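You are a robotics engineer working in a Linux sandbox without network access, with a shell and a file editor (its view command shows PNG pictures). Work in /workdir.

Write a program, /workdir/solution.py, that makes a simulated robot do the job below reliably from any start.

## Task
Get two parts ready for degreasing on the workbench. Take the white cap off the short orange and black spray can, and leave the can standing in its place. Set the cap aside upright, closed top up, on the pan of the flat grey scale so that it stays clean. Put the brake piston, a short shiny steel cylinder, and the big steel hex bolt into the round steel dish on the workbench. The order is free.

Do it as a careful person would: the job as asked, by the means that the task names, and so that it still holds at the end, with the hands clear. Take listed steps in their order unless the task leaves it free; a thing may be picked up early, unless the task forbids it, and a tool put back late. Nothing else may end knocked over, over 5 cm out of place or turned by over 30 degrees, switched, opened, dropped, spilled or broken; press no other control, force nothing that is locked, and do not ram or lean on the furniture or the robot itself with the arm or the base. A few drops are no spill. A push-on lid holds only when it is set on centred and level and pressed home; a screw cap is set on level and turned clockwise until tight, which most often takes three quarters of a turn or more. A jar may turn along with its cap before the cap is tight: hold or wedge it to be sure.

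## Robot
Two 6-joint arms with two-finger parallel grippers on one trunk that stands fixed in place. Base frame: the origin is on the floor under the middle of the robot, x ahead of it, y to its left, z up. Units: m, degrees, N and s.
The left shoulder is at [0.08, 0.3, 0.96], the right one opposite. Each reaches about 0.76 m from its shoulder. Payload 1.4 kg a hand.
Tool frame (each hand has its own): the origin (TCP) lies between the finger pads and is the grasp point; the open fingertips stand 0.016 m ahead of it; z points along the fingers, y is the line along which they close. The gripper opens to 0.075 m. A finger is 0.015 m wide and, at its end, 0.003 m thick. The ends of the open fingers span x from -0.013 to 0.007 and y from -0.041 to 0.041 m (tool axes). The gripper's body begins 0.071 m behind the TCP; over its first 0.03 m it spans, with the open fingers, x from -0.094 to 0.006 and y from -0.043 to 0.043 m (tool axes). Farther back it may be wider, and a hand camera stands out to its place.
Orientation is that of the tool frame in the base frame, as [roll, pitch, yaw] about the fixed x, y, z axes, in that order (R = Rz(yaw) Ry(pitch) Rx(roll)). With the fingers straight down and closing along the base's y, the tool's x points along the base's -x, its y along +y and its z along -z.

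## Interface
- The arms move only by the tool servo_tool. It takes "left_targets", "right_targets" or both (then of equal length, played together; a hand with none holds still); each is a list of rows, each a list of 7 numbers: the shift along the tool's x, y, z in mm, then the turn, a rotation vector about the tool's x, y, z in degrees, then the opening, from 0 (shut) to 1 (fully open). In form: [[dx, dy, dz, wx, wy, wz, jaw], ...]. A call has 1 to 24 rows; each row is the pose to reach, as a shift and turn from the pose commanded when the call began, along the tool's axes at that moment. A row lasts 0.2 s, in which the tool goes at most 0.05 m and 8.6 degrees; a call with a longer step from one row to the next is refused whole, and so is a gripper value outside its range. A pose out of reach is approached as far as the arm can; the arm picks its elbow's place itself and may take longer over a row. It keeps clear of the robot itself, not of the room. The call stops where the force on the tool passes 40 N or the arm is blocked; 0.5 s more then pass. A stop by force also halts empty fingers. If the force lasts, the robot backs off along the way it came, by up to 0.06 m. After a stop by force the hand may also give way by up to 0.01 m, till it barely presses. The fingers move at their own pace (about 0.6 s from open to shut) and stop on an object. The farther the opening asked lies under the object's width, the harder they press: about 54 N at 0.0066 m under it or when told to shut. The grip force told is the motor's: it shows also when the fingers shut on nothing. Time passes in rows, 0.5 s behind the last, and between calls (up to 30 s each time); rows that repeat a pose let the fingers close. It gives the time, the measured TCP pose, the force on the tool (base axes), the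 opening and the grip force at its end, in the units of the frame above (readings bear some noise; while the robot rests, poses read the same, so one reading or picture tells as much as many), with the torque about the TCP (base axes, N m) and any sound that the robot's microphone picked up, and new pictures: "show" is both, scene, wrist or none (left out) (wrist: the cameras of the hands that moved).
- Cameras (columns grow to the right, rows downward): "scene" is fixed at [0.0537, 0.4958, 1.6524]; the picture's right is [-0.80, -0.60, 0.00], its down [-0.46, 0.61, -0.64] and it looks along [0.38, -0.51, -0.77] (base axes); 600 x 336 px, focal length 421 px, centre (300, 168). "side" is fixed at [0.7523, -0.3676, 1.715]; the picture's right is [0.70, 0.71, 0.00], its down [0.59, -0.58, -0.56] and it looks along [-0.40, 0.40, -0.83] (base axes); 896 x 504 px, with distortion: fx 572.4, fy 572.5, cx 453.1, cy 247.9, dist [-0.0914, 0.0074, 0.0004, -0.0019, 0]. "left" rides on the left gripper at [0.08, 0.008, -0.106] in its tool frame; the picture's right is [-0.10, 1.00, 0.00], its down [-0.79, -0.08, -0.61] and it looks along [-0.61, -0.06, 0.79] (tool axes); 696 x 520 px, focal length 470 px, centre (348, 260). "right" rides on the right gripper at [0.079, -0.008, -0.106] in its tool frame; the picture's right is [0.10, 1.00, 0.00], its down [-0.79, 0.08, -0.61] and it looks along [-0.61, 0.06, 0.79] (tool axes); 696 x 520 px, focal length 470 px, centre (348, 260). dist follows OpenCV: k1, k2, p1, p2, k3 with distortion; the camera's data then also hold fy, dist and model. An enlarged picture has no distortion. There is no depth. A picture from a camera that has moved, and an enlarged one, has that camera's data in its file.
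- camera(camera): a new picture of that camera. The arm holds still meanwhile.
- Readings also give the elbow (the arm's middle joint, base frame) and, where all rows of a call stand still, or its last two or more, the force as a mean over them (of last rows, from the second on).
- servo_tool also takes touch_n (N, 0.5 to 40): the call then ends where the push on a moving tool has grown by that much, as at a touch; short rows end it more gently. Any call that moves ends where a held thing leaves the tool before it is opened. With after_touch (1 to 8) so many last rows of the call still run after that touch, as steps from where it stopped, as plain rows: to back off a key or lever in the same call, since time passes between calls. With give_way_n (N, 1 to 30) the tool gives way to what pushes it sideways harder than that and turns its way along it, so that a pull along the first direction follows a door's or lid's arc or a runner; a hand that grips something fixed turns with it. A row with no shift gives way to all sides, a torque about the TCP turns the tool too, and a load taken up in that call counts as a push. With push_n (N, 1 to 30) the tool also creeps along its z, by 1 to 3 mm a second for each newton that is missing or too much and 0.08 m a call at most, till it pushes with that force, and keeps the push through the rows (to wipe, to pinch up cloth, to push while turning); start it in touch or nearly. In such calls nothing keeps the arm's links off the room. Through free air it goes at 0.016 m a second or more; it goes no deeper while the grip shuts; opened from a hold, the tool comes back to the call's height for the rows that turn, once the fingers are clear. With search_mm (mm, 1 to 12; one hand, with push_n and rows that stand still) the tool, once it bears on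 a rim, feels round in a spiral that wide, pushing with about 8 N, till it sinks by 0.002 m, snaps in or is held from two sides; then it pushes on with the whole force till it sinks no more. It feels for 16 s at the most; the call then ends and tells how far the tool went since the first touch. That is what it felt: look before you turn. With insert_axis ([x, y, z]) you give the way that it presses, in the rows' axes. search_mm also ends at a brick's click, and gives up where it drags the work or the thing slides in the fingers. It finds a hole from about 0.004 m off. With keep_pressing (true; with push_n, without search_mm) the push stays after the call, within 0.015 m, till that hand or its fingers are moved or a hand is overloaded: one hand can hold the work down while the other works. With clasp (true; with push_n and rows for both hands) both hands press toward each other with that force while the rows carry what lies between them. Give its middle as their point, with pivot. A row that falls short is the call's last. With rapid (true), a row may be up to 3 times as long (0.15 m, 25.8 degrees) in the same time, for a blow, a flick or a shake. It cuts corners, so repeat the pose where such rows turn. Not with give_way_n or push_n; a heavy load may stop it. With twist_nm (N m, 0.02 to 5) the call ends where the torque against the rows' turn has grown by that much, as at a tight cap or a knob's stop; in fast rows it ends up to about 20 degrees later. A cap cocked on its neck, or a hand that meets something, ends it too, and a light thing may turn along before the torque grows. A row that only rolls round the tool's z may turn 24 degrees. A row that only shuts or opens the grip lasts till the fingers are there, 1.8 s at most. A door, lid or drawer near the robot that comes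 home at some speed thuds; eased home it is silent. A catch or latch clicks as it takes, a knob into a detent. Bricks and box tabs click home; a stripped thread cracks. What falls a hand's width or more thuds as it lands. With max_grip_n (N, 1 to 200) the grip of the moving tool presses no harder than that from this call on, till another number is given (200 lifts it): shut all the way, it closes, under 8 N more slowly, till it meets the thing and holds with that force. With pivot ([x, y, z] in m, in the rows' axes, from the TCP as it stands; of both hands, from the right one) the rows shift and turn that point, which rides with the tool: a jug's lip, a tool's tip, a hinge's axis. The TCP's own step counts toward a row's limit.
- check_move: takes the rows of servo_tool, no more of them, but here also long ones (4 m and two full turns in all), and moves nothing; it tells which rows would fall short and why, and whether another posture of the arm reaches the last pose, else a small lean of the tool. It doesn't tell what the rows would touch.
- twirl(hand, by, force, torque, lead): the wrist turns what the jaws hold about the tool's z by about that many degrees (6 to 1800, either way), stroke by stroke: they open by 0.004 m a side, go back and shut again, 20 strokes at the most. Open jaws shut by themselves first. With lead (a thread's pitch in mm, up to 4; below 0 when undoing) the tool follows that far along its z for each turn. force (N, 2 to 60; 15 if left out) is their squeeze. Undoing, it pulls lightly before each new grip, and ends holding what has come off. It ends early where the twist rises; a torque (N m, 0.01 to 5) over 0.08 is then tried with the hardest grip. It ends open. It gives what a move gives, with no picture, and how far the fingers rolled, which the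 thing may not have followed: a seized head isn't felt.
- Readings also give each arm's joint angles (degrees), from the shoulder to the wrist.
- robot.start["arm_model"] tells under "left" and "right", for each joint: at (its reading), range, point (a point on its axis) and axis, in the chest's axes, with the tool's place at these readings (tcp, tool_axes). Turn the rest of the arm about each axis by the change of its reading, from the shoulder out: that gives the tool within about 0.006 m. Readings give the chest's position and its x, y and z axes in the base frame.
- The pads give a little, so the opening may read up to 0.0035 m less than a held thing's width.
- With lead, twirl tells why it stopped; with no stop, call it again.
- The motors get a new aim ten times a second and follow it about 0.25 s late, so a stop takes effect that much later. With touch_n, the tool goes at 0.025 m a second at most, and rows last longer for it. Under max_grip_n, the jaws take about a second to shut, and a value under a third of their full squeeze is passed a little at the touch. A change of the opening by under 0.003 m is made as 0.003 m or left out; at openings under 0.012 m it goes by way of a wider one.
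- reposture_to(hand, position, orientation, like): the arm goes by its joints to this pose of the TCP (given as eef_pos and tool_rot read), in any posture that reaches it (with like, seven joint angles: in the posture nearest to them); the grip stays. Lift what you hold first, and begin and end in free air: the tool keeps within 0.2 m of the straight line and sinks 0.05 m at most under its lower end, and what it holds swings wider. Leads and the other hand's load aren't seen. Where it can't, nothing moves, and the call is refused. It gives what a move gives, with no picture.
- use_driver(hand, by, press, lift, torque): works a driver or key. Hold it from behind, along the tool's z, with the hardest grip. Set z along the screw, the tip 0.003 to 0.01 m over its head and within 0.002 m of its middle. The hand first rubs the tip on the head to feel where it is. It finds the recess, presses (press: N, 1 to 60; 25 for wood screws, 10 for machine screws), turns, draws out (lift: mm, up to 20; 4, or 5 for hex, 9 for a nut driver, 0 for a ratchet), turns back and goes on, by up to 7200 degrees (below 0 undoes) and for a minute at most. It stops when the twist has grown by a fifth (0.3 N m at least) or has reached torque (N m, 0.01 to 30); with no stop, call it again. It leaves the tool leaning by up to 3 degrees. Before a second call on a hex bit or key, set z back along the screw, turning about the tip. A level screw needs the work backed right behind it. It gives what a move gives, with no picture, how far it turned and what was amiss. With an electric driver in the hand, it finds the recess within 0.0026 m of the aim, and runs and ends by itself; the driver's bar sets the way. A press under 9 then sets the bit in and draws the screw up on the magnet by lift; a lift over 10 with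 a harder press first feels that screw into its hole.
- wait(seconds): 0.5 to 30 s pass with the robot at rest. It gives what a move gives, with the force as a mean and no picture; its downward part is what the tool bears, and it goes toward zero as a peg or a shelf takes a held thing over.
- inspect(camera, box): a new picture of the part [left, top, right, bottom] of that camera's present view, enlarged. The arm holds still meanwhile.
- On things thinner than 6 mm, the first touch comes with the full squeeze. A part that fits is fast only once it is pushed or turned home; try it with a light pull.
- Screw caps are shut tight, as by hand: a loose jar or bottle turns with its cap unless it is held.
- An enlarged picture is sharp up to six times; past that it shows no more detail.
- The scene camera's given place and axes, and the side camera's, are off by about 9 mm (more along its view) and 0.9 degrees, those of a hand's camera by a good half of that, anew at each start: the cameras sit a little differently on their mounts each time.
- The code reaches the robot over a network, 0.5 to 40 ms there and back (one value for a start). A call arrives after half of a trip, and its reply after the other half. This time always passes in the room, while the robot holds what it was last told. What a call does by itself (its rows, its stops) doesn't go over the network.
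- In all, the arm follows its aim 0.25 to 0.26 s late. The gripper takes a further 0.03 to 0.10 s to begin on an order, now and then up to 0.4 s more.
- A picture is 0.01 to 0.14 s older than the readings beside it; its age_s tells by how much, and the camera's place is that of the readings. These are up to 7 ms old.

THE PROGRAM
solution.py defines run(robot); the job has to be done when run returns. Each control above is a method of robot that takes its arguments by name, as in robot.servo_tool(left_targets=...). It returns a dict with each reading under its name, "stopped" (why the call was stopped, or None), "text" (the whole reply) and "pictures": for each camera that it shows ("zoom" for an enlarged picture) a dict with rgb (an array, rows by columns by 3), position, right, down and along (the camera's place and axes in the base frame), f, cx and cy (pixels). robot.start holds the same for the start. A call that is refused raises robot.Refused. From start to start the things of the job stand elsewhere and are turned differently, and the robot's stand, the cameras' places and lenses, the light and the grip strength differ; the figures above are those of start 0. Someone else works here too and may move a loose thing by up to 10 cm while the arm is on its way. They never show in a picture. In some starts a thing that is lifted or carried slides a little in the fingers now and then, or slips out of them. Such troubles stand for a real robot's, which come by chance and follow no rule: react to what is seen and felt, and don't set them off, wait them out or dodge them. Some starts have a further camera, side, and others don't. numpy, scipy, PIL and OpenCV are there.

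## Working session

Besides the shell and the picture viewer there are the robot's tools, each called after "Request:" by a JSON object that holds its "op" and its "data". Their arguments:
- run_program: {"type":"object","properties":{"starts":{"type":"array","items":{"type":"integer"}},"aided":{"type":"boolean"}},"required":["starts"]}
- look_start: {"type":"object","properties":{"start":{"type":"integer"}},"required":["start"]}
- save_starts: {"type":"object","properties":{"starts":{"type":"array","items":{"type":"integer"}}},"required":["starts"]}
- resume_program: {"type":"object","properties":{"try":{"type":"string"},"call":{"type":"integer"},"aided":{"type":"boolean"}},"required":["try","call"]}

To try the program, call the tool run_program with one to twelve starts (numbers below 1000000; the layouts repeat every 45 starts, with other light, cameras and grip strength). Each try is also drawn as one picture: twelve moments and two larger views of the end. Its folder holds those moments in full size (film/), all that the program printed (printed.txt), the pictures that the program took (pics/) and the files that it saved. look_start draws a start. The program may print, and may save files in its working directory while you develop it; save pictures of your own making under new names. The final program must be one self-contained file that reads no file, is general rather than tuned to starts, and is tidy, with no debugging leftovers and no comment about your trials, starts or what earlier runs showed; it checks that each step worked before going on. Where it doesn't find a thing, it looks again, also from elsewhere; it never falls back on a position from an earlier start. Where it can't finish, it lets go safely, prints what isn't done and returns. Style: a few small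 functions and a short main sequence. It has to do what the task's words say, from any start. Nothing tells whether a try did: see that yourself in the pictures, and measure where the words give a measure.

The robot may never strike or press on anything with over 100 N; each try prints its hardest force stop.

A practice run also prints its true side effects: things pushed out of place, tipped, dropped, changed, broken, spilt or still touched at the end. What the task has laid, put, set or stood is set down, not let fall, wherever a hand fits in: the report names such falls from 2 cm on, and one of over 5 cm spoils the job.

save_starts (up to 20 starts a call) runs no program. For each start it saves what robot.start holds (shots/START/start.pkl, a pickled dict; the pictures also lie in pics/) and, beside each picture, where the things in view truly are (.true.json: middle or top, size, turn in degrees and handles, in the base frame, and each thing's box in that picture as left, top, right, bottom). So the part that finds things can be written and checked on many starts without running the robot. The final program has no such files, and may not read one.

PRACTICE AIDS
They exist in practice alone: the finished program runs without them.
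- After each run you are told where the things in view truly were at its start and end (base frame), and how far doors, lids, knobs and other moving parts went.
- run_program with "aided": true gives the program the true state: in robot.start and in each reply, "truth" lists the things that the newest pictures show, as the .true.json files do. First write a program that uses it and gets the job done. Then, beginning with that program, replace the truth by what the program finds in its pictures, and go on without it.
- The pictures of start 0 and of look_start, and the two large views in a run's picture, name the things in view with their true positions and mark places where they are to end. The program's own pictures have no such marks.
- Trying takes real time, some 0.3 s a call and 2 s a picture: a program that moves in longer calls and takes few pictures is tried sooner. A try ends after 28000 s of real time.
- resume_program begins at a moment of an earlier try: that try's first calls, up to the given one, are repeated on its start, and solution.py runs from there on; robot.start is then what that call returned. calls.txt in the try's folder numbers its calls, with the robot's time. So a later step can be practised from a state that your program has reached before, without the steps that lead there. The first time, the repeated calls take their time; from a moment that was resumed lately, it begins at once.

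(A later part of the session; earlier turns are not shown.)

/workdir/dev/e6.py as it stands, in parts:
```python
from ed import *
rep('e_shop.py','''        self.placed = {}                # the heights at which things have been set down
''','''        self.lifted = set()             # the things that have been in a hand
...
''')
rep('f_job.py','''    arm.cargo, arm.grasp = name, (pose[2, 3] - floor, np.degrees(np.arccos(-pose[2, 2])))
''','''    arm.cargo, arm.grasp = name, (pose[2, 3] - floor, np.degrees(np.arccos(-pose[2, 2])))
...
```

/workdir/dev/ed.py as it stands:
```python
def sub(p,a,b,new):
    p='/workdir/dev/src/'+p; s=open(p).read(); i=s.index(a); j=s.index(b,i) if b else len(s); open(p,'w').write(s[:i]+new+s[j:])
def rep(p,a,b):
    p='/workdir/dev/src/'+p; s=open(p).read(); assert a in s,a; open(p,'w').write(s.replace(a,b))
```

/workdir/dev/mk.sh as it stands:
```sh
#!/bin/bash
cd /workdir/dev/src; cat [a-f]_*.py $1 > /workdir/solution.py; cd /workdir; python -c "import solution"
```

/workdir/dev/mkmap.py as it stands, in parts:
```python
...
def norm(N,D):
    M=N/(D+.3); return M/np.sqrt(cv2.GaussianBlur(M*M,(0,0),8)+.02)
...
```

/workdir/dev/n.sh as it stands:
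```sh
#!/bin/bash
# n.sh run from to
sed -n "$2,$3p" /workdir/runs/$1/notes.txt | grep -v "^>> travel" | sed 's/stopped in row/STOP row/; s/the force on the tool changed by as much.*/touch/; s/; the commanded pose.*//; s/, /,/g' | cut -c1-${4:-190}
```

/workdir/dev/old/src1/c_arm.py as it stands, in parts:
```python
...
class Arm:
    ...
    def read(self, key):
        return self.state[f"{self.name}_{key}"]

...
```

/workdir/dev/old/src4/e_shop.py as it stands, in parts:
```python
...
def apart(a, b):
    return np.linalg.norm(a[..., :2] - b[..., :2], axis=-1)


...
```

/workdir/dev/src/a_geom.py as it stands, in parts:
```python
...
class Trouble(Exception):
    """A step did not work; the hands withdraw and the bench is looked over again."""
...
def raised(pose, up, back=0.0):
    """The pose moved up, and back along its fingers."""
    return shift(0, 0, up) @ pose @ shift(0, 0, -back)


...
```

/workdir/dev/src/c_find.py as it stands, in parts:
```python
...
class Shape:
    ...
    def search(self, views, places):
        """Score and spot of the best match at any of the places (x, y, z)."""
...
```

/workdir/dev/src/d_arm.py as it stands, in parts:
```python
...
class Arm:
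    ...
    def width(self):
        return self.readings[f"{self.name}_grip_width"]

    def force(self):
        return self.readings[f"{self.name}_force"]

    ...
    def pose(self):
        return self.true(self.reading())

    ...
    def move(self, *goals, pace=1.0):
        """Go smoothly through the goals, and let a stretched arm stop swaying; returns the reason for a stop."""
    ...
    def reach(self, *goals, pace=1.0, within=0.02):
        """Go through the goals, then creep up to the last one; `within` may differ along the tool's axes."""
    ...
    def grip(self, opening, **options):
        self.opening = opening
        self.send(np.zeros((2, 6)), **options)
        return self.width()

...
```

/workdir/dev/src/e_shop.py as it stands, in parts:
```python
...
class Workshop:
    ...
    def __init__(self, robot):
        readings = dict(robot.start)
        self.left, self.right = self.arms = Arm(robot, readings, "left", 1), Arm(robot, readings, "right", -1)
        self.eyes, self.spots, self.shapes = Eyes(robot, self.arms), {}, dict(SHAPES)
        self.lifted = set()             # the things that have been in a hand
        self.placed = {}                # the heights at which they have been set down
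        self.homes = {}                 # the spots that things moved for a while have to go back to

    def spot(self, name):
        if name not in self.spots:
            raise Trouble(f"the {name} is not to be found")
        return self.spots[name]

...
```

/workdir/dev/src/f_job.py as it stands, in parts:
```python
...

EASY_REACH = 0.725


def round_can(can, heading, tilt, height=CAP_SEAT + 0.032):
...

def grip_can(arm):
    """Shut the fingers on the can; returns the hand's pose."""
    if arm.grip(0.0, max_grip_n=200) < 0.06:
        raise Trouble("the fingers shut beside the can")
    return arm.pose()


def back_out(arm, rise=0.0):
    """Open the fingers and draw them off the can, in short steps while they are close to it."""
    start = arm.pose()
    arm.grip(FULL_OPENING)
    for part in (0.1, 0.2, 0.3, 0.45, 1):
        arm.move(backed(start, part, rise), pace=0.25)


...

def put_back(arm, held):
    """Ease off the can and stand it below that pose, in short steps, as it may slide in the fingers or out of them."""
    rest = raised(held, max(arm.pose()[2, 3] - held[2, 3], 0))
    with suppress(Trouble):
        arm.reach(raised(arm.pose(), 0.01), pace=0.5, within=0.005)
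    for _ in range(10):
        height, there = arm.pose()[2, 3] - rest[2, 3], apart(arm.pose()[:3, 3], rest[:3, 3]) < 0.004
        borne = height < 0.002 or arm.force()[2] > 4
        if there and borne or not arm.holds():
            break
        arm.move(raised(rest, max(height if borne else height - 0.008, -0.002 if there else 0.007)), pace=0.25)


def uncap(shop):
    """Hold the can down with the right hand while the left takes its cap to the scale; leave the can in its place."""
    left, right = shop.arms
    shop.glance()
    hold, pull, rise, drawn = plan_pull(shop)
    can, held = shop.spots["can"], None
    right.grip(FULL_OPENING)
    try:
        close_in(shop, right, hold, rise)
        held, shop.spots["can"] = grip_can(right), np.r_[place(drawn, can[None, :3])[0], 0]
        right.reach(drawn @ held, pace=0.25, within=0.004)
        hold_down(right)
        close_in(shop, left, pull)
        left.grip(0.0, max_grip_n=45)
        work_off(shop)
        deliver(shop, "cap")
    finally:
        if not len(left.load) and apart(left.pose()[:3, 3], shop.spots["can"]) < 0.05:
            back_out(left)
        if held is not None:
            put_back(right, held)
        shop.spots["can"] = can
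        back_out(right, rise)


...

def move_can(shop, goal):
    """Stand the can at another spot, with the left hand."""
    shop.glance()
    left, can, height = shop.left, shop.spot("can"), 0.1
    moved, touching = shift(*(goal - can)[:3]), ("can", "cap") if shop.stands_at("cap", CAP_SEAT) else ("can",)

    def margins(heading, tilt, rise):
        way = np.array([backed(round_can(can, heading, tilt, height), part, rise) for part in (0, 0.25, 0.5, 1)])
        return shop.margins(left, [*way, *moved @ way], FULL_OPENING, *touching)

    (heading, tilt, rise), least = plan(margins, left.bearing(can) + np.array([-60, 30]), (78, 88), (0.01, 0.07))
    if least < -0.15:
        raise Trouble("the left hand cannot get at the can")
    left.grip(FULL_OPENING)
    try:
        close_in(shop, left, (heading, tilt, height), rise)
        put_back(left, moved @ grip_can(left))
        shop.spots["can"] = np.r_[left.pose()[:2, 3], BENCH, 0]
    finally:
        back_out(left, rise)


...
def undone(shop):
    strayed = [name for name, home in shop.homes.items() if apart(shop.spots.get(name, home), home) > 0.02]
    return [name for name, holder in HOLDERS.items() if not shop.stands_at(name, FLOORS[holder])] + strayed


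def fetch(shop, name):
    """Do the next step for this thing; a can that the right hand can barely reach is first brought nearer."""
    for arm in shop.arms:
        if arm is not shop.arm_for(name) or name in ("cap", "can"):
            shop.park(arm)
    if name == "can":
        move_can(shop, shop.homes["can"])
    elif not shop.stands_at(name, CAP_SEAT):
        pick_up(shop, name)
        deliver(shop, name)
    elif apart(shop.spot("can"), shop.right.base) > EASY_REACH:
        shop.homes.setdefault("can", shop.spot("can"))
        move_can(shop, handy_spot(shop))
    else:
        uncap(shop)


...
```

```bash
cd /workdir/dev; f=/workdir/runs/052_start102/notes.txt; n=$(grep -n ">> put_back" $f | cut -d: -f1); ./n.sh 052_start102 $((n-60)) $((n+42)) 170 | grep -v "TRUE cap"; echo; ./n.sh 052_start107 500 535 200
```

```text
      TRUE can [0.5,-0.064,0.931] yaw -6.0 tilt 0
>> hold_down right
   #217 295.1 r 2 r [12.9,-0.4,1.6,0.0,0.0,0.0,0.0]  -> (0.5034 -0.0638 0.9387) F (-1.0 -1.5 4.7) w 0.0653  
   #218 296.0 r 2 r [12.6,-0.6,0.6,0.0,1.2,0.0,0.0]  -> (0.505 -0.0626 0.9379) F (-2.7 -1.3 5.8) w 0.0653  
      TRUE can [0.502,-0.063,0.931] yaw -6.0 tilt 0
   #219 297.1 r 3 r [11.9,-0.6,-1.7,0.2,2.3,0.0,0.0]  -> (0.5052 -0.0621 0.9375) F (-3.5 -1.7 5.7) w 0.0653  
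   #220 298.2 r 3 r [11.5,-0.9,-2.2,0.2,2.5,0.1,0.0]  -> (0.5055 -0.0625 0.9371) F (-3.0 -3.0 5.9) w 0.0653  
>> close_in  left [-81.7094,66.0]
   #221 303.1 l 22 r [-184.0,-354.5,94.4,67.8,-30.3,65.5,1.0]  -> (0.4878 0.0082 1.0476) F (-5.0 1.5 -2.3) w 0.0749  
refine (? (0.632 [0.4972,-0.0619,0.8505,0.0]) moved [0.5,-3.4,0.4,0.0] sight 0.7667) [222 0.1s]
   #223 304.5 l 4 r [-2.4,3.6,30.2,0.4,-0.3,1.0,1.0]  -> (0.4929 -0.0198 1.0398) F (-5.2 1.8 -1.0) w 0.0749  
   #224 305.2 l 1 r [1.5,2.2,0.9,-0.6,0.2,-0.4,1.0]  -> (0.4948 -0.0204 1.0387) F (-4.7 3.0 -1.7) w 0.0749  
refine (? (0.548 [0.4982,-0.0641,0.8505,0.0]) moved [1.0,-2.3,0.0,0.0] sight 0.7833) [225 0.1s]
   #226 306.6 l 4 r [0.9,2.2,26.2,-0.3,0.3,-0.1,1.0]  -> (0.5004 -0.044 1.028) F (-3.9 2.0 -0.7) w 0.0749  
refine (? (0.5547 [0.498,-0.0624,0.851,0.0]) moved [-0.2,1.7,0.4,0.0] sight 0.7833) [227 0.1s]
   #228 307.8 l 3 r [1.0,0.0,19.1,0.2,0.2,-0.3,1.0]  -> (0.5034 -0.0601 1.0194) F (-8.4 4.5 -2.7) w 0.0749  
   #229 308.5 l 1 r [-0.7,-1.0,0.7,0.2,-0.2,0.1,1.0]  -> (0.5025 -0.0616 1.0207) F (-5.7 2.7 -1.6) w 0.0749  
refine (? (0.4568 [0.4971,-0.0579,0.8517,0.0]) moved [-1.0,4.4,0.7,0.0] sight 0.75) [230 0.1s]
   #231 309.4 l 1 r [2.1,-0.3,-4.6,0.1,-0.1,0.0,1.0]  -> (0.504 -0.059 1.0194) F (7.4 -3.5 2.1) w 0.0749  
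   #232 310.1 l 1 r [-0.0,-2.1,-2.9,0.3,-0.2,0.1,1.0]  -> (0.5015 -0.058 1.0135) F (4.5 -3.3 -0.2) w 0.0749  
   #233 311.0 l 1 r [-6.0,0.1,-4.0,-0.3,-0.4,0.6,1.0]  -> (0.5013 -0.0572 1.0192) F (9.9 -4.5 2.7) w 0.0749  
   #234 312.3 l 2 r [0.0,0.0,0.0,0.0,0.0,0.0,0.0] {'max_grip_n': 45} -> (0.5025 -0.0559 1.0183) F (3.1 -1.1 0.3) w 0.0643  
>> work_off 
   #235 315.0 l 11 r [-22.5,0.8,-8.5,-10.9,0.4,-4.6,0.0]  -> (0.5006 -0.0556 1.0192) F (8.1 -4.2 -0.3) w 0.0643  
      TRUE can [0.5,-0.059,0.931] yaw -5.0 tilt 0
   #236 317.8 l 11 r [-23.3,-0.8,-11.4,10.7,-0.3,5.0,0.0]  -> (0.499 -0.0487 1.0363) F (5.5 -4.0 -3.7) w 0.064  
      TRUE can [0.495,-0.057,0.947] yaw -7.0 tilt 3
   #237 320.5 l 11 r [-21.6,-0.7,-10.6,-10.4,-0.3,-5.5,0.0]  -> (0.5016 -0.0524 1.0926) F (5.3 -1.4 2.1) w 0.0637  (heard: pop)
   #238 322.8 l 9 r [10.3,5.5,-30.7,10.1,-0.1,5.3,0.0]  -> (0.4924 -0.0205 1.1029) F (-6.3 0.8 -2.6) w 0.0637  
>> deliver  cap
refine (can (0.5038 [0.4868,-0.0451,0.85,0.0]) moved [-10.0,13.4,0.0,0.0] sight 0.7273) [239 0.0s]
refine (dish (0.7441 [0.454,-0.2452,0.85,0.0]) moved [0.6,-1.0,0.0,0.0] sight 1.0) [240 0.0s]
refine (scale (0.5859 [0.4628,0.2566,0.85,0.0312]) moved [-0.6,-3.4,0.0,26.3] sight 0.2884) [241 0.0s]
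plan (deliver [-45.8837,-0.0,-0.0] [0.99,1.29,1.0]) [241 1.2s]
   #242 327.1 l 12 r [226.0,6.9,-203.5,-26.7,0.8,-12.0,0.0]  -> (0.4697 0.2496 0.9616) F (4.3 1.3 -0.1) w 0.0637  
refine (scale (0.7392 [0.4638,0.259,0.85,0.004]) moved [1.0,2.4,0.0,-27.2] sight 0.6376) [244 0.0s]
   #245 328.2 l 2 r [24.4,0.4,5.9,-0.9,-0.9,0.7,0.0]  -> (0.4687 0.2533 0.9446) F (3.3 0.8 1.6) w 0.0637  
   #246 328.9 l 1 r [7.4,-1.7,2.4,0.3,0.6,-1.3,0.0]  -> (0.4676 0.2527 0.9368) F (0.4 0.3 1.5) w 0.0637  
refine (scale (0.7224 [0.4629,0.2568,0.85,0.0312]) moved [-1.0,-2.2,0.0,27.1] sight 0.5473) [247 0.0s]
>> set_down left
   #248 330.2 l 3 r [15.8,-0.3,6.1,-0.2,0.2,-0.2,0.0]  -> (0.4669 0.2522 0.9281) F (-1.5 -1.1 3.0) w 0.0637  
   #249 331.1 l 2 r [7.8,0.6,2.7,0.2,1.0,-0.3,0.0]  -> (0.4671 0.2508 0.9274) F (-6.0 -0.6 7.6) w 0.0637  
   #250 332.0 l 2 r [7.6,1.2,1.3,-0.2,1.2,-0.4,0.0]  -> (0.4676 0.251 0.927) F (-5.7 -1.3 6.9) w 0.0637  
   #251 333.1 l 2 r [0.0,0.0,0.0,0.0,0.0,0.0,1.0]  -> (0.4675 0.2562 0.9078) F (-0.6 1.2 2.0) w 0.0749  
   #252 335.2 l 8 r [-55.0,-0.9,-23.6,-0.0,0.0,0.0,1.0]  -> (0.4631 0.255 0.9538) F (-0.1 -0.2 -2.7) w 0.0749  
   #253 336.1 l 2 r [-13.6,3.6,-4.2,-0.6,-1.1,1.5,1.0]  -> (0.4672 0.2559 0.967) F (0.8 -0.3 -2.8) w 0.0749  
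refine (cap (0.5359 [0.4609,0.2593,0.883,0.0]) moved [-3.0,0.3,0.0,0.0] sight 1.3377) [255 0.0s]
>> put_back right
   #256 337.1 r 1 r [-9.9,0.4,-0.9,0.0,0.0,0.0,0.0]  -> (0.5029 -0.0575 0.9319) F (7.5 5.2 0.5) w 0.065  
      TRUE can [0.495,-0.057,0.941] yaw -7.0 tilt 5
   #257 338.1 r 2 r [-13.7,0.8,-1.0,-0.0,-2.0,0.1,0.0]  -> (0.5009 -0.0587 0.9292) F (3.3 3.2 4.1) w 0.065  
      TRUE can [0.493,-0.058,0.938] yaw -7.0 tilt 7
   #258 338.9 r 2 r [-16.7,0.8,0.7,-0.1,-3.2,-0.1,0.0]  -> (0.5003 -0.0588 0.93) F (4.0 2.4 -1.0) w 0.065  
   #259 339.9 r 2 r [-16.0,0.5,1.4,-0.2,-3.0,-0.1,0.0]  -> (0.4994 -0.0593 0.931) F (4.9 1.9 -4.3) w 0.065  
   #260 340.8 r 2 r [-15.2,0.4,2.6,-0.2,-2.8,-0.2,0.0]  -> (0.4988 -0.0603 0.932) F (4.4 2.6 -6.2) w 0.065  
      TRUE can [0.491,-0.06,0.94] yaw -7.0 tilt 6
   #261 341.7 r 2 r [-14.3,0.9,3.9,-0.0,-2.4,-0.6,0.0]  -> (0.4991 -0.0606 0.9342) F (1.9 0.6 -7.5) w 0.065  
   #262 342.4 r 1 r [-12.0,1.2,4.1,-0.1,-2.1,-0.4,0.0]  -> (0.501 -0.0593 0.9397) F (-3.3 -1.3 -3.4) w 0.065  
      TRUE can [0.493,-0.06,0.947] yaw -7.0 tilt 5
   #263 344.3 r 7 r [-10.8,-29.9,26.7,0.7,0.5,-0.4,0.0]  -> (0.5409 -0.0655 0.964) F (-3.4 -0.6 -2.8) w 0.065  
      TRUE can [0.532,-0.066,0.971] yaw -8.0 tilt 4
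   #264 345.2 r 2 r [8.0,-3.0,-1.1,-0.2,2.0,-0.1,0.0]  -> (0.5412 -0.0691 0.9555) F (-3.2 -0.8 -2.1) w 0.065  
      TRUE can [0.533,-0.069,0.963] yaw -8.0 tilt 5
   #265 346.1 r 2 r [7.9,0.1,0.9,-0.1,0.3,-0.0,0.0]  -> (0.5413 -0.069 0.9461) F (-3.7 -0.4 -3.7) w 0.065  
      TRUE can [0.533,-0.069,0.954] yaw -8.0 tilt 6
   #266 347.0 r 2 r [7.9,0.1,0.9,-0.0,-0.7,-0.1,0.0]  -> (0.5431 -0.0673 0.9404) F (-1.5 -1.3 -1.0) w 0.065  
      TRUE can [0.535,-0.068,0.948] yaw -8.0 tilt 6
>> back_out right 0.0651
   #267 348.1 r 2 r [0.0,0.0,0.0,0.0,0.0,0.0,1.0]  -> (0.5473 -0.0656 0.957) F (-2.1 -0.6 -0.9) w 0.0749  
      TRUE can [0.53,-0.074,0.931] yaw -8.0 tilt 0
   #268 349.8 r 6 r [10.1,0.7,-11.2,0.1,5.9,0.8,1.0]  -> (0.5408 -0.0699 0.9523) F (-0.2 0.2 -2.4) w 0.0749  
   #269 350.9 r 3 r [-0.7,0.9,-11.3,-0.0,3.3,0.3,1.0]  -> (0.5327 -0.0738 0.9575) F (2.5 1.7 -2.1) w 0.0749  
   #270 352.1 r 3 r [-2.3,-0.3,-9.9,0.0,2.4,0.1,1.0]  -> (0.525 -0.0794 0.962) F (2.7 2.3 -0.5) w 0.0749  
   #271 353.1 r 3 r [-7.5,0.3,-12.6,0.1,2.6,-0.1,1.0]  -> (0.5137 -0.0856 0.9668) F (-0.1 1.2 -1.8) w 0.0749  
   #272 355.5 r 9 r [-32.4,0.6,-48.0,0.5,9.7,-0.2,1.0]  -> (0.4824 -0.1068 1.0108) F (0.0 0.6 -2.3) w 0.0749  
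   #273 356.4 l 2 r [0.0,0.0,0.0,0.0,0.0,0.0,1.0]  -> (0.4685 0.256 0.9691) F (0.0 -0.8 -1.8) w 0.0749  
   #274 357.3 r 2 r [0.0,0.0,0.0,0.0,0.0,0.0,1.0]  -> (0.4824 -0.1069 1.0109) F (-0.6 0.8 -2.4) w 0.0749  
>> survey 
   #275 361.0 l 16 r [17.0,-153.7,-208.2,-44.1,35.5,-44.8,1.0]  -> (0.2281 0.3187 1.0381) F (-0.8 2.3 -2.4) w 0.0749  
   #276 364.3 r 14 r [122.3,-39.2,-319.5,33.3,38.8,32.4,1.0]  -> (0.2226 -0.3289 1.0402) F (1.2 1.4 0.5) w 0.0749  
   #286 366.9 l 10 r [-51.9,-134.8,54.0,12.6,17.0,37.4,1.0]  -> (0.3187 0.1989 1.021) F (-2.9 1.3 -2.6) w 0.0749  
   #288 368.5 l 5 r [-2.2,-133.8,-10.7,1.5,-1.9,7.0,1.0]  -> (0.2518 0.0823 1.0348) F (-1.1 0.7 -0.5) w 0.0749  
   #290 370.2 l 6 r [-30.0,89.4,-21.8,-8.0,-10.3,-24.1,1.0]  -> (0.3229 0.1381 1.0548) F (-2.7 -0.6 -2.2) w 0.0749  
   #292 372.1 l 7 r [-8.4,176.4,-6.6,8.8,-3.1,21.2,1.0]  -> (0.3684 0.3087 1.0598) F (0.8 -0.8 -0.8) w 0.0749  

   #360 580.8 l 1 r [-3.2,-0.4,-0.7,-0.0,-0.2,-0.2,1.0]  -> (0.586 0.0481 0.9736) F (2.6 -2.3 -2.2) w 0.0749  
   #361 582.0 l 2 r [0.0,0.0,0.0,0.0,0.0,0.0,0.0] {'max_grip_n': 200} -> (0.586 0.0491 0.9734) F (1.0 -1.1 0.5) w 0.0653  
      TRUE can [0.592,0.051,0.931] yaw -79.0 tilt 0
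>> put_back left
   #362 582.8 l 1 r [-9.9,-0.1,-1.5,-0.0,0.0,0.0,0.0]  -> (0.5841 0.0512 0.9747) F (-0.5 -0.7 -4.4) w 0.0653  
      TRUE can [0.589,0.053,0.931] yaw -80.0 tilt 1
   #363 583.6 l 1 r [-8.9,-1.9,0.7,0.1,-0.9,-0.3,0.0]  -> (0.5838 0.0498 0.9751) F (-1.7 0.7 -4.4) w 0.0653  
   #364 584.3 l 1 r [-8.6,-0.4,0.8,-0.1,-1.3,-0.6,0.0]  -> (0.5842 0.0501 0.9756) F (-0.9 0.7 -3.3) w 0.0653  
   #365 585.1 l 1 r [-8.0,-0.7,0.5,-0.0,-1.6,-0.7,0.0]  -> (0.584 0.0496 0.9762) F (0.1 0.4 -3.2) w 0.0653  
   #366 585.8 l 1 r [-7.4,-0.2,0.7,0.2,-1.5,-0.7,0.0]  -> (0.585 0.0484 0.9803) F (-0.9 0.3 -1.9) w 0.0653  
      TRUE can [0.591,0.051,0.936] yaw -80.0 tilt 1
   #367 587.5 l 18 r [-15.6,78.3,91.4,-0.3,-0.6,0.5,0.0]  -> (0.6126 0.0577 1.0264) F (0.3 -2.0 0.2) w 0.0114 STOP row 6 (left hand): the held thing left the tool
      TRUE can [0.594,0.058,0.932] yaw -79.0 tilt 3
   #368 590.9 l 14 r [1.8,65.8,66.4,-0.7,5.6,3.0,0.0]  -> (0.6829 0.1041 1.0252) F (-7.5 0.1 0.9) w 0.0114  
      TRUE can [0.657,0.106,0.934] yaw -80.0 tilt 6
   #369 591.8 l 2 r [7.5,9.6,4.2,-1.2,0.9,0.7,0.0]  -> (0.6892 0.1114 1.0247) F (-6.9 0.5 1.0) w 0.0114  
      TRUE can [0.663,0.113,0.934] yaw -79.0 tilt 6
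   #370 592.8 l 2 r [8.3,1.4,-0.8,-0.3,0.7,0.7,0.0]  -> (0.6896 0.1119 1.0248) F (-0.4 -1.1 1.2) w 0.0114  
   #371 593.7 l 2 r [8.4,0.8,-1.2,-0.3,1.3,0.2,0.0]  -> (0.6897 0.1124 1.0245) F (-0.4 -0.7 2.6) w 0.0114  
   #372 594.7 l 2 r [8.4,0.3,-1.2,-0.1,1.3,0.3,0.0]  -> (0.6897 0.1125 1.0242) F (2.6 -2.0 3.8) w 0.0114  
   #373 595.6 l 2 r [8.4,0.2,-1.2,-0.1,1.4,0.4,0.0]  -> (0.6894 0.113 1.0237) F (-0.1 -1.1 3.7) w 0.0114  
      TRUE can [0.664,0.115,0.933] yaw -79.0 tilt 5
   #374 596.6 l 2 r [8.4,-0.2,-0.9,0.2,1.7,0.6,0.0]  -> (0.6894 0.113 1.0236) F (4.3 -2.9 5.0) w 0.0114  
>> back_out left 0.07
   #375 597.9 l 2 r [0.0,0.0,0.0,0.0,0.0,0.0,1.0]  -> (0.6828 0.12 0.9996) F (-3.1 -0.6 2.0) w 0.0746  
      TRUE can [0.653,0.113,0.931] yaw -78.0 tilt 0
   #376 599.5 l 5 r [-31.7,-5.2,-5.1,1.1,-2.6,-1.9,1.0]  -> (0.6819 0.1187 1.0005) F (-2.8 1.1 -1.6) w 0.0746  
   #377 601.2 l 6 r [-37.2,-3.9,-12.9,0.9,-2.1,-1.4,1.0]  -> (0.6768 0.1166 1.0274) F (0.7 0.3 -1.6) w 0.0746  
   #378 602.6 l 4 r [-18.3,-2.0,-10.2,0.1,0.5,-0.4,1.0]  -> (0.6715 0.1161 1.0476) F (1.2 0.9 -2.6) w 0.0746  
   #379 603.7 l 3 r [-9.1,-1.0,-12.9,0.1,3.1,-0.1,1.0]  -> (0.6615 0.1176 1.0594) F (2.2 0.6 -2.5) w 0.0746  
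   #380 606.5 l 11 r [-32.0,-1.6,-45.9,0.3,11.3,0.3,1.0]  -> (0.6242 0.1221 1.1156) F (-1.8 0.3 -0.5) w 0.0746  
   #381 607.4 l 2 r [0.0,0.0,0.0,0.0,0.0,0.0,1.0]  -> (0.6242 0.1221 1.1156) F (-1.0 1.1 -0.9) w 0.0746  
   #382 608.3 r 2 r [0.0,0.0,0.0,0.0,0.0,0.0,1.0]  -> (0.2258 -0.3201 1.0332) F (-0.3 0.5 0.2) w 0.0749  
>> survey 
   #383 612.5 l 18 r [242.7,152.6,-354.5,-14.4,35.8,-11.5,1.0]  -> (0.2279 0.3325 1.0487) F (2.0 -0.4 2.6) w 0.0746  
```

```bash
cd /workdir/dev; python - <<'E'
from ed import *
sub('f_job.py','def put_back(arm, held):','def uncap(shop):','''def put_back(arm, held):
    """Ease off the can and stand it below that pose, in short steps, as it may slide in the fingers or out of them."""
    def step_to(height):
        if arm.width() > CAN_GRIP:
            arm.move(raised(held, height - held[2, 3]), pace=0.25)
        return arm.pose()[2, 3]

    low = max(arm.pose()[2, 3], held[2, 3]) + 0.004
    with suppress(Trouble):
        arm.reach(raised(arm.pose(), 0.01), pace=0.5, within=0.005)
    for _ in range(5):
        if apart(arm.pose()[:3, 3], held[:3, 3]) > 0.004:
            step_to(max(arm.pose()[2, 3] - 0.005, low + 0.003))
    for _ in range(8):
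        height = arm.pose()[2, 3]
        if step_to(height - 0.008) > height - 0.003 and (height < low or arm.force()[2] > 4):
            break


''')
sub('f_job.py','def grip_can(arm):','def back_out(','''def grip_can(shop, arm):
    """Shut the fingers on the can; returns the hand's pose."""
    shop.homes.setdefault("can", shop.spots["can"])
    if arm.grip(0.0, max_grip_n=200) < CAN_GRIP:
        raise Trouble("the fingers shut beside the can")
    return arm.pose()


''')
rep('f_job.py','grip_can(right)','grip_can(shop, right)')
rep('f_job.py','grip_can(left)','grip_can(shop, left)')
rep('f_job.py','''        shop.homes.setdefault("can", shop.spot("can"))
        move_can''','''        move_can''')
rep('f_job.py','EASY_REACH = 0.725\n','EASY_REACH = 0.725\nCAN_GRIP = 0.06         # the least opening of fingers that hold the can by its body\n')
rep('f_job.py','home), home) > 0.02]','home), home) > 0.025]')
rep('e_shop.py',"# the spots that things moved for a while have to go back to","# the spots that things held only for a while have to go back to")
E
./mk.sh z_dev.py && echo ok
python - <<'E'
import glob,re,numpy as np
n=0
for f in sorted(glob.glob('/workdir/runs/*/notes.txt')):
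    L=open(f).read().split('\n'); first={}; 
    hold=False
    for l in L:
        if l.startswith('>> close_in'): break
        m=re.search(r'TRUE (can|scale|tall can) (\[.*?\])',l)
        if m:
            c=np.array(eval(m[2])); first.setdefault(m[1],c)
            if np.linalg.norm(c-first[m[1]])>.02: print(f,m[1],first[m[1]],c); break
    n+=bool(first)
print(n)
E
grep -h "max_grip_n': 200" /workdir/runs/0[45]*/notes.txt | grep -o " w 0.0[5-7][0-9]*" | sort | uniq -c | head -5
```

```text
ok
129
      1  w 0.0587
      2  w 0.0588
      1  w 0.0589
      1  w 0.059
      1  w 0.0642
```

Request:
{"op": "run_program", "data": {"starts": [17,107,287,102,74,100], "aided": true}}

```text
start 17: the program ran to its end; ended at 486 s after 341 calls; force stops 0; side effects: none; picture: runs/053_start17/film.png
truly, at the start (base frame, m): small capped brake cleaner can middle [0.693, 0.114, 0.931], turned -78.0 degrees; lid middle [0.693, 0.114, 1.003], turned -78.0 degrees; scale pan top [0.62, 0.3, 0.883], turned -90.0 degrees; brake piston middle [0.555, 0.123, 0.865], turned -112.0 degrees; steel parts dish middle [0.528, -0.219, 0.871], turned 175.0 degrees; M10 hex bolt middle [0.721, -0.027, 0.858], turned -35.0 degrees; scale tare key middle [0.52, 0.247, 0.879], slid to -0.0 (shut 0.0, open 0.002); parts scale middle [0.595, 0.3, 0.866], turned -90.0 degrees; brake cleaner can middle [0.77, 0.315, 0.996], turned -90.0 degrees; copper paste tin middle [0.775, 0.21, 0.863], turned -90.0 degrees; sponge middle [0.78, -0.255, 0.866]; left workbench drawer middle [0.775, 0.339, 0.724], slid to 0.0 (shut 0.0, open 0.685); brake disc middle [0.82, -0.42, 0.852], turned -90.0 degrees
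truly, at the end (base frame, m): small capped brake cleaner can middle [0.695, 0.113, 0.931], turned -78.0 degrees; lid middle [0.619, 0.296, 0.906], turned -63.0 degrees; scale pan top [0.62, 0.3, 0.883], turned -90.0 degrees; brake piston middle [0.55, -0.23, 0.879], turned -167.0 degrees; steel parts dish middle [0.528, -0.219, 0.871], turned 175.0 degrees; M10 hex bolt middle [0.507, -0.219, 0.872], turned -52.0 degrees; scale tare key middle [0.52, 0.247, 0.879], slid to -0.0 (shut 0.0, open 0.002); parts scale middle [0.595, 0.3, 0.866], turned -90.0 degrees
truly, parts that move: scale tare key slides from 0 (shut) to 2 (open) mm: -0 at the start, -0 to -0 on the way, -0 at the end; left workbench drawer slides from 0 (shut) to 685 (open) mm: 0 at the start, 0 to 0 on the way, 0 at the end; bench can spray button slides from 0 (shut) to 3 (open) mm: -0 at the start, -0 to -0 on the way, -0 at the end; middle workbench drawer slides from 0 (shut) to 685 (open) mm: 0 at the start, 0 to 0 on the way, 0 at the end; right workbench drawer slides from 0 (shut) to 685 (open) mm: 0 at the start, 0 to 0 on the way, 0 at the end; bronze bush slides from 0 (shut) to 26 (open) mm: 0 at the start, 0 to 0 on the way, 0 at the end

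start 107: the program ran to its end; ended at 1561 s after 672 calls; force stops 0; side effects: caliper piston is still touched; caliper piston was dropped, not set down; picture: runs/053_start107/film.png
truly, at the start (base frame, m): small capped brake cleaner can middle [0.693, 0.114, 0.931], turned -78.0 degrees; lid middle [0.693, 0.114, 1.003], turned -78.0 degrees; scale pan top [0.62, 0.3, 0.883], turned -90.0 degrees; brake piston middle [0.555, 0.123, 0.865], turned -112.0 degrees; steel parts dish middle [0.528, -0.219, 0.871], turned 175.0 degrees; M10 hex bolt middle [0.721, -0.027, 0.858], turned -35.0 degrees; scale tare key middle [0.52, 0.247, 0.879], slid to -0.0 (shut 0.0, open 0.002); parts scale middle [0.595, 0.3, 0.866], turned -90.0 degrees; brake cleaner can middle [0.77, 0.315, 0.996], turned -90.0 degrees; copper paste tin middle [0.775, 0.21, 0.863], turned -90.0 degrees; sponge middle [0.78, -0.255, 0.866]; left workbench drawer middle [0.775, 0.339, 0.724], slid to 0.0 (shut 0.0, open 0.685); brake disc middle [0.82, -0.42, 0.852], turned -90.0 degrees
truly, at the end (base frame, m): small capped brake cleaner can middle [0.696, 0.114, 0.931], turned -84.0 degrees; lid middle [0.625, 0.296, 0.906], turned -63.0 degrees; scale pan top [0.62, 0.3, 0.883], turned -90.0 degrees; brake piston middle [0.049, 0.096, 0.156], turned 86.0 degrees; steel parts dish middle [0.528, -0.219, 0.871], turned 175.0 degrees; M10 hex bolt middle [0.532, -0.207, 0.872], turned 27.0 degrees; scale tare key middle [0.52, 0.247, 0.879], slid to -0.0 (shut 0.0, open 0.002); parts scale middle [0.595, 0.3, 0.866], turned -90.0 degrees
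truly, parts that move: scale tare key slides from 0 (shut) to 2 (open) mm: -0 at the start, -0 to -0 on the way, -0 at the end; left workbench drawer slides from 0 (shut) to 685 (open) mm: 0 at the start, 0 to 0 on the way, 0 at the end; bench can spray button slides from 0 (shut) to 3 (open) mm: -0 at the start, -0 to -0 on the way, -0 at the end; middle workbench drawer slides from 0 (shut) to 685 (open) mm: 0 at the start, 0 to 0 on the way, 0 at the end; right workbench drawer slides from 0 (shut) to 685 (open) mm: 0 at the start, 0 to 0 on the way, 0 at the end
Starting over: the piston is no longer in sight
Starting over: the right hand was stopped: stopped in row 1 (right hand): the held thing left the tool; the commanded pose is now the measured one
Starting over: the piston is not to be found
Starting over: the piston is not to be found
Starting over: the piston is not to be found
Starting over: the piston is not to be found
Starting over: the piston is not to be found
Starting over: the piston is not to be found
Not done: the piston is not where it belongs, at the dish.

start 287: the program ran to its end; ended at 461 s after 342 calls; force stops 0; side effects: none; picture: runs/053_start287/film.png
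truly, at the start (base frame, m): small capped brake cleaner can middle [0.693, 0.114, 0.931], turned -78.0 degrees; lid middle [0.693, 0.114, 1.003], turned -78.0 degrees; scale pan top [0.62, 0.3, 0.883], turned -90.0 degrees; brake piston middle [0.555, 0.123, 0.865], turned -112.0 degrees; steel parts dish middle [0.528, -0.219, 0.871], turned 175.0 degrees; M10 hex bolt middle [0.721, -0.027, 0.858], turned -35.0 degrees; scale tare key middle [0.52, 0.247, 0.879], slid to -0.0 (shut 0.0, open 0.002); parts scale middle [0.595, 0.3, 0.866], turned -90.0 degrees; brake cleaner can middle [0.77, 0.315, 0.996], turned -90.0 degrees; copper paste tin middle [0.775, 0.21, 0.863], turned -90.0 degrees; sponge middle [0.78, -0.255, 0.866]; left workbench drawer middle [0.775, 0.339, 0.724], slid to 0.0 (shut 0.0, open 0.685); brake disc middle [0.82, -0.42, 0.852], turned -90.0 degrees
truly, at the end (base frame, m): small capped brake cleaner can middle [0.695, 0.116, 0.931], turned -77.0 degrees; lid middle [0.621, 0.297, 0.906], turned -64.0 degrees; scale pan top [0.62, 0.3, 0.883], turned -90.0 degrees; brake piston middle [0.547, -0.194, 0.879], turned -92.0 degrees; steel parts dish middle [0.528, -0.219, 0.871], turned 175.0 degrees; M10 hex bolt middle [0.52, -0.235, 0.872], turned 0.0 degrees; scale tare key middle [0.52, 0.247, 0.879], slid to -0.0 (shut 0.0, open 0.002); parts scale middle [0.595, 0.3, 0.866], turned -90.0 degrees
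truly, parts that move: scale tare key slides from 0 (shut) to 2 (open) mm: -0 at the start, -0 to -0 on the way, -0 at the end; left workbench drawer slides from 0 (shut) to 685 (open) mm: 0 at the start, 0 to 0 on the way, 0 at the end; bench can spray button slides from 0 (shut) to 3 (open) mm: -0 at the start, -0 to -0 on the way, -0 at the end; middle workbench drawer slides from 0 (shut) to 685 (open) mm: 0 at the start, 0 to 0 on the way, 0 at the end; right workbench drawer slides from 0 (shut) to 685 (open) mm: 0 at the start, 0 to 0 on the way, 0 at the end; bronze bush slides from 0 (shut) to 26 (open) mm: 0 at the start, 0 to 0 on the way, 0 at the end

start 102: the program ran to its end; ended at 244 s after 203 calls; force stops 0; side effects: none; picture: runs/053_start102/film.png
truly, at the start (base frame, m): small capped brake cleaner can middle [0.538, -0.069, 0.931], turned -6.0 degrees; lid middle [0.538, -0.069, 1.003], turned -6.0 degrees; scale pan top [0.47, 0.25, 0.883], turned -90.0 degrees; brake piston middle [0.356, -0.107, 0.865], turned 59.0 degrees; steel parts dish middle [0.456, -0.247, 0.871], turned -27.0 degrees; M10 hex bolt middle [0.653, -0.146, 0.858], turned -24.0 degrees; scale tare key middle [0.37, 0.197, 0.879], slid to -0.0 (shut 0.0, open 0.002); parts scale middle [0.445, 0.25, 0.866], turned -90.0 degrees; sponge middle [0.63, -0.305, 0.866]; brake cleaner can middle [0.62, 0.265, 0.996], turned -90.0 degrees; copper paste tin middle [0.625, 0.16, 0.863], turned -90.0 degrees; left workbench drawer middle [0.625, 0.289, 0.724], slid to 0.0 (shut 0.0, open 0.685); middle workbench drawer middle [0.625, -0.15, 0.724], slid to 0.0 (shut 0.0, open 0.685); brake disc middle [0.67, -0.47, 0.852], turned -90.0 degrees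; bench can spray button middle [0.62, 0.265, 1.153], slid to -0.0 (shut 0.0, open 0.003); wire brush middle [0.725, -0.21, 0.87], turned -90.0 degrees
truly, at the end (base frame, m): small capped brake cleaner can middle [0.537, -0.071, 0.931], turned -6.0 degrees; lid middle [0.464, 0.25, 0.906], turned 20.0 degrees; scale pan top [0.47, 0.25, 0.883], turned -90.0 degrees; brake piston middle [0.423, -0.247, 0.879], turned 36.0 degrees; steel parts dish middle [0.456, -0.247, 0.871], turned -27.0 degrees; M10 hex bolt middle [0.476, -0.253, 0.872], turned 78.0 degrees; scale tare key middle [0.37, 0.197, 0.879], slid to -0.0 (shut 0.0, open 0.002); parts scale middle [0.445, 0.25, 0.866], turned -90.0 degrees; brake cleaner can middle [0.62, 0.265, 0.996], turned -90.0 degrees; bench can spray button middle [0.62, 0.265, 1.153], slid to -0.0 (shut 0.0, open 0.003); sponge middle [0.63, -0.305, 0.866]
truly, parts that move: scale tare key slides from 0 (shut) to 2 (open) mm: -0 at the start, -0 to -0 on the way, -0 at the end; left workbench drawer slides from 0 (shut) to 685 (open) mm: 0 at the start, 0 to 0 on the way, 0 at the end; middle workbench drawer slides from 0 (shut) to 685 (open) mm: 0 at the start, 0 to 0 on the way, 0 at the end; bench can spray button slides from 0 (shut) to 3 (open) mm: -0 at the start, -0 to -0 on the way, -0 at the end; bath timer dial turns from 0 (shut) to 90 (open) degrees: 0 at the start, 0 to 0 on the way, 0 at the end

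start 74: the program ran to its end; ended at 270 s after 215 calls; force stops 0; side effects: none; picture: runs/053_start74/film.png
truly, at the start (base frame, m): small capped brake cleaner can middle [0.532, 0.229, 0.931], turned -114.0 degrees; lid middle [0.532, 0.229, 1.003], turned -114.0 degrees; scale pan top [0.52, 0.4, 0.883], turned -90.0 degrees; brake piston middle [0.446, 0.191, 0.865], turned -17.0 degrees; steel parts dish middle [0.539, -0.191, 0.871], turned 1.0 degrees; M10 hex bolt middle [0.618, -0.059, 0.858], turned -147.0 degrees; scale tare key middle [0.42, 0.347, 0.879], slid to -0.0 (shut 0.0, open 0.002); parts scale middle [0.495, 0.4, 0.866], turned -90.0 degrees; sponge middle [0.68, -0.155, 0.866]; brake disc middle [0.72, -0.32, 0.852], turned -90.0 degrees; right workbench drawer middle [0.675, -0.439, 0.724], slid to 0.0 (shut 0.0, open 0.685); measuring jug middle [0.68, -0.52, 0.922], turned -90.0 degrees; copper paste tin middle [0.675, 0.31, 0.863], turned -90.0 degrees; brake cleaner can middle [0.67, 0.415, 0.996], turned -90.0 degrees; wire brush middle [0.775, -0.06, 0.87], turned -90.0 degrees; left workbench drawer middle [0.675, 0.439, 0.724], slid to 0.0 (shut 0.0, open 0.685)
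truly, at the end (base frame, m): small capped brake cleaner can middle [0.53, 0.228, 0.931], turned -114.0 degrees; lid middle [0.517, 0.406, 0.906], turned 6.0 degrees; scale pan top [0.52, 0.4, 0.883], turned -90.0 degrees; brake piston middle [0.569, -0.188, 0.879], turned -85.0 degrees; steel parts dish middle [0.539, -0.191, 0.871], turned 1.0 degrees; M10 hex bolt middle [0.52, -0.18, 0.872], turned -96.0 degrees; scale tare key middle [0.42, 0.347, 0.879], slid to -0.0 (shut 0.0, open 0.002); parts scale middle [0.495, 0.4, 0.866], turned -90.0 degrees
truly, parts that move: scale tare key slides from 0 (shut) to 2 (open) mm: -0 at the start, -0 to -0 on the way, -0 at the end; right workbench drawer slides from 0 (shut) to 685 (open) mm: 0 at the start, 0 to 0 on the way, 0 at the end; left workbench drawer slides from 0 (shut) to 685 (open) mm: 0 at the start, 0 to 0 on the way, 0 at the end; middle workbench drawer slides from 0 (shut) to 685 (open) mm: 0 at the start, 0 to 0 on the way, 0 at the end; bench can spray button slides from 0 (shut) to 3 (open) mm: -0 at the start, -0 to -0 on the way, -0 at the end; bronze bush slides from 0 (shut) to 26 (open) mm: 0 at the start, 0 to 0 on the way, 0 at the end

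start 100: the program ran to its end; ended at 307 s after 228 calls; force stops 0; side effects: none; picture: runs/053_start100/film.png
truly, at the start (base frame, m): small capped brake cleaner can middle [0.49, 0.118, 0.931], turned -4.0 degrees; lid middle [0.49, 0.118, 1.003], turned -4.0 degrees; scale pan top [0.57, 0.25, 0.883], turned -90.0 degrees; brake piston middle [0.627, -0.032, 0.865], turned -37.0 degrees; steel parts dish middle [0.532, -0.215, 0.871], turned 147.0 degrees; M10 hex bolt middle [0.744, -0.132, 0.858], turned 96.0 degrees; scale tare key middle [0.47, 0.197, 0.879], slid to -0.0 (shut 0.0, open 0.002); parts scale middle [0.545, 0.25, 0.866], turned -90.0 degrees; sponge middle [0.73, -0.305, 0.866]; brake cleaner can middle [0.72, 0.265, 0.996], turned -90.0 degrees; copper paste tin middle [0.725, 0.16, 0.863], turned -90.0 degrees; left workbench drawer middle [0.725, 0.289, 0.724], slid to 0.0 (shut 0.0, open 0.685); middle workbench drawer middle [0.725, -0.15, 0.724], slid to 0.0 (shut 0.0, open 0.685); brake disc middle [0.77, -0.47, 0.852], turned -90.0 degrees; bench can spray button middle [0.72, 0.265, 1.153], slid to -0.0 (shut 0.0, open 0.003); red workshop rag middle [0.8, 0.454, 0.855], its own corners [[0.67, 0.579, 0.853], [0.672, 0.332, 0.855], [0.929, 0.333, 0.853], [0.93, 0.58, 0.854]], 97% lying open
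truly, at the end (base frame, m): small capped brake cleaner can middle [0.487, 0.114, 0.931], turned -3.0 degrees; lid middle [0.571, 0.249, 0.906], turned 25.0 degrees; scale pan top [0.57, 0.25, 0.883], turned -90.0 degrees; brake piston middle [0.552, -0.231, 0.879], turned -88.0 degrees; steel parts dish middle [0.532, -0.215, 0.871], turned 148.0 degrees; M10 hex bolt middle [0.544, -0.2, 0.872], turned 169.0 degrees; scale tare key middle [0.47, 0.197, 0.879], slid to -0.0 (shut 0.0, open 0.002); parts scale middle [0.545, 0.25, 0.866], turned -90.0 degrees
truly, parts that move: scale tare key slides from 0 (shut) to 2 (open) mm: -0 at the start, -0 to -0 on the way, -0 at the end; left workbench drawer slides from 0 (shut) to 685 (open) mm: 0 at the start, 0 to 0 on the way, 0 at the end; middle workbench drawer slides from 0 (shut) to 685 (open) mm: 0 at the start, 0 to 0 on the way, 0 at the end; bench can spray button slides from 0 (shut) to 3 (open) mm: -0 at the start, -0 to -0 on the way, -0 at the end; right workbench drawer slides from 0 (shut) to 685 (open) mm: 0 at the start, 0 to 0 on the way, 0 at the end; bath timer dial turns from 0 (shut) to 90 (open) degrees: 0 at the start, 0 to 0 on the way, 0 at the end; bronze bush slides from 0 (shut) to 26 (open) mm: 0 at the start, 0 to 0 on the way, 0 at the end
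```

```bash
cd /workdir/dev; python t_pb.py 053; python sm.py 053_start107 | cut -c1-700; f=/workdir/runs/053_start107/notes.txt; grep -n "TRUE piston\|^!!\|^>> fetch\|^>> deliver\|^>> drag" $f | head -40
```

```text
053_start100  r n 9 lift  1 tilt 2 rel z 1 F  1.2 drop   0 tilt 0 
053_start102  r n10 lift  2 tilt 5 rel z 1 F  0.5 drop   0 tilt 0 
053_start107  l n14 lift  6 tilt 4 rel z 1 F  4.1 drop  21 tilt 0 
053_start107  r n10 lift  2 tilt 4 rel z 1 F  0.1 drop   0 tilt 0 
053_start107  l n11 lift 25 tilt 2 rel z 0 F  0.5 drop  -8 tilt 0 
053_start17   l n11 lift  8 tilt 2 rel z 0 F -0.3 drop  -8 tilt 0 
053_start17   r n13 lift  2 tilt 4 rel z 1 F  5.2 drop  18 tilt 0 
053_start17   l n12 lift 23 tilt 2 rel z 0 F  1.3 drop -10 tilt 0 
053_start287  l n11 lift  9 tilt 2 rel z 0 F  0.9 drop -10 tilt 0 
053_start287  r n12 lift 17 tilt 2 rel z 0 F  0.6 drop  -3 tilt 0 
053_start287  l n10 lift 19 tilt 2 rel z 0 F  0.0 drop -10 tilt 0 
053_start74   r n 8 lift  0 tilt 0 rel z 0 F -1.5 drop   0 tilt 0 
053_start107 || S ca.63 ta.60 sc.65 di.80 sp.72 ti.85 caC.57 caP.18 ca.27 pi.84 bo.34 PEER peer0.6 PEER peer0.6 l.42 | PISTON pick0.5 l.05 LOOK:pi.41 L76 in fetch the piston is no longer in sight || S ca.58 ta.65 sc.73 di.82 sp.68 ti.81 caC.62 pi.68 To.41 bo.38 | PISTON pick0.8 l.71 L136 STOP L137 in fetch the right hand was stopped: stopped in row 1 (right hand): the held th L137 STOP || S ca.60 ta.60 sc.80 di.82 sp.67 ti.78 caC.65 piD.38 pi.28 ToD.32 To.29 PEER peer0.8 PEER peer0.8 l.26 piD.30 pi.28 ToD.32 To.29 PEER peer0.8 PEER peer0.8 l.22 piD.28 pi.28 ToD.26 To.29 PEER peer0.8 PEER peer0.8 l.08 bo.34 PEER peer0.6 PEER peer0.6 l.49 | BOLT pick-1.1 drag0.5 DRAG l.60 l.58 pick0.6 l.33 del
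4:      TRUE piston [0.555, 0.123, 0.865] yaw -112.0 tilt 0
65:>> fetch  piston
73:      TRUE piston [0.512, 0.034, 0.865] yaw -128.0 tilt 0
76:!! TROUBLE in fetch the piston is no longer in sight
119:>> fetch  piston
132:      TRUE piston [0.511, 0.036, 0.865] yaw -127.0 tilt 0
134:      TRUE piston [0.5, 0.028, 0.89] yaw -127.0 tilt 3
135:      TRUE piston [0.049, 0.096, 0.156] yaw 86.0 tilt 90
137:!! TROUBLE in fetch the right hand was stopped: stopped in row 1 (right hand): the held thing left the tool; the commanded pose is now the measured one
234:>> fetch  bolt
240:>> drag  bolt
280:>> deliver  bolt
302:>> fetch  cap
364:>> fetch  piston
370:!! TROUBLE in fetch the piston is not to be found
455:>> fetch  cap
514:>> deliver  cap
556:>> fetch  can
610:>> fetch  piston
616:!! TROUBLE in fetch the piston is not to be found
700:>> fetch  piston
704:!! TROUBLE in fetch the piston is not to be found
788:>> fetch  piston
792:!! TROUBLE in fetch the piston is not to be found
876:>> fetch  piston
880:!! TROUBLE in fetch the piston is not to be found
964:>> fetch  piston
968:!! TROUBLE in fetch the piston is not to be found
```

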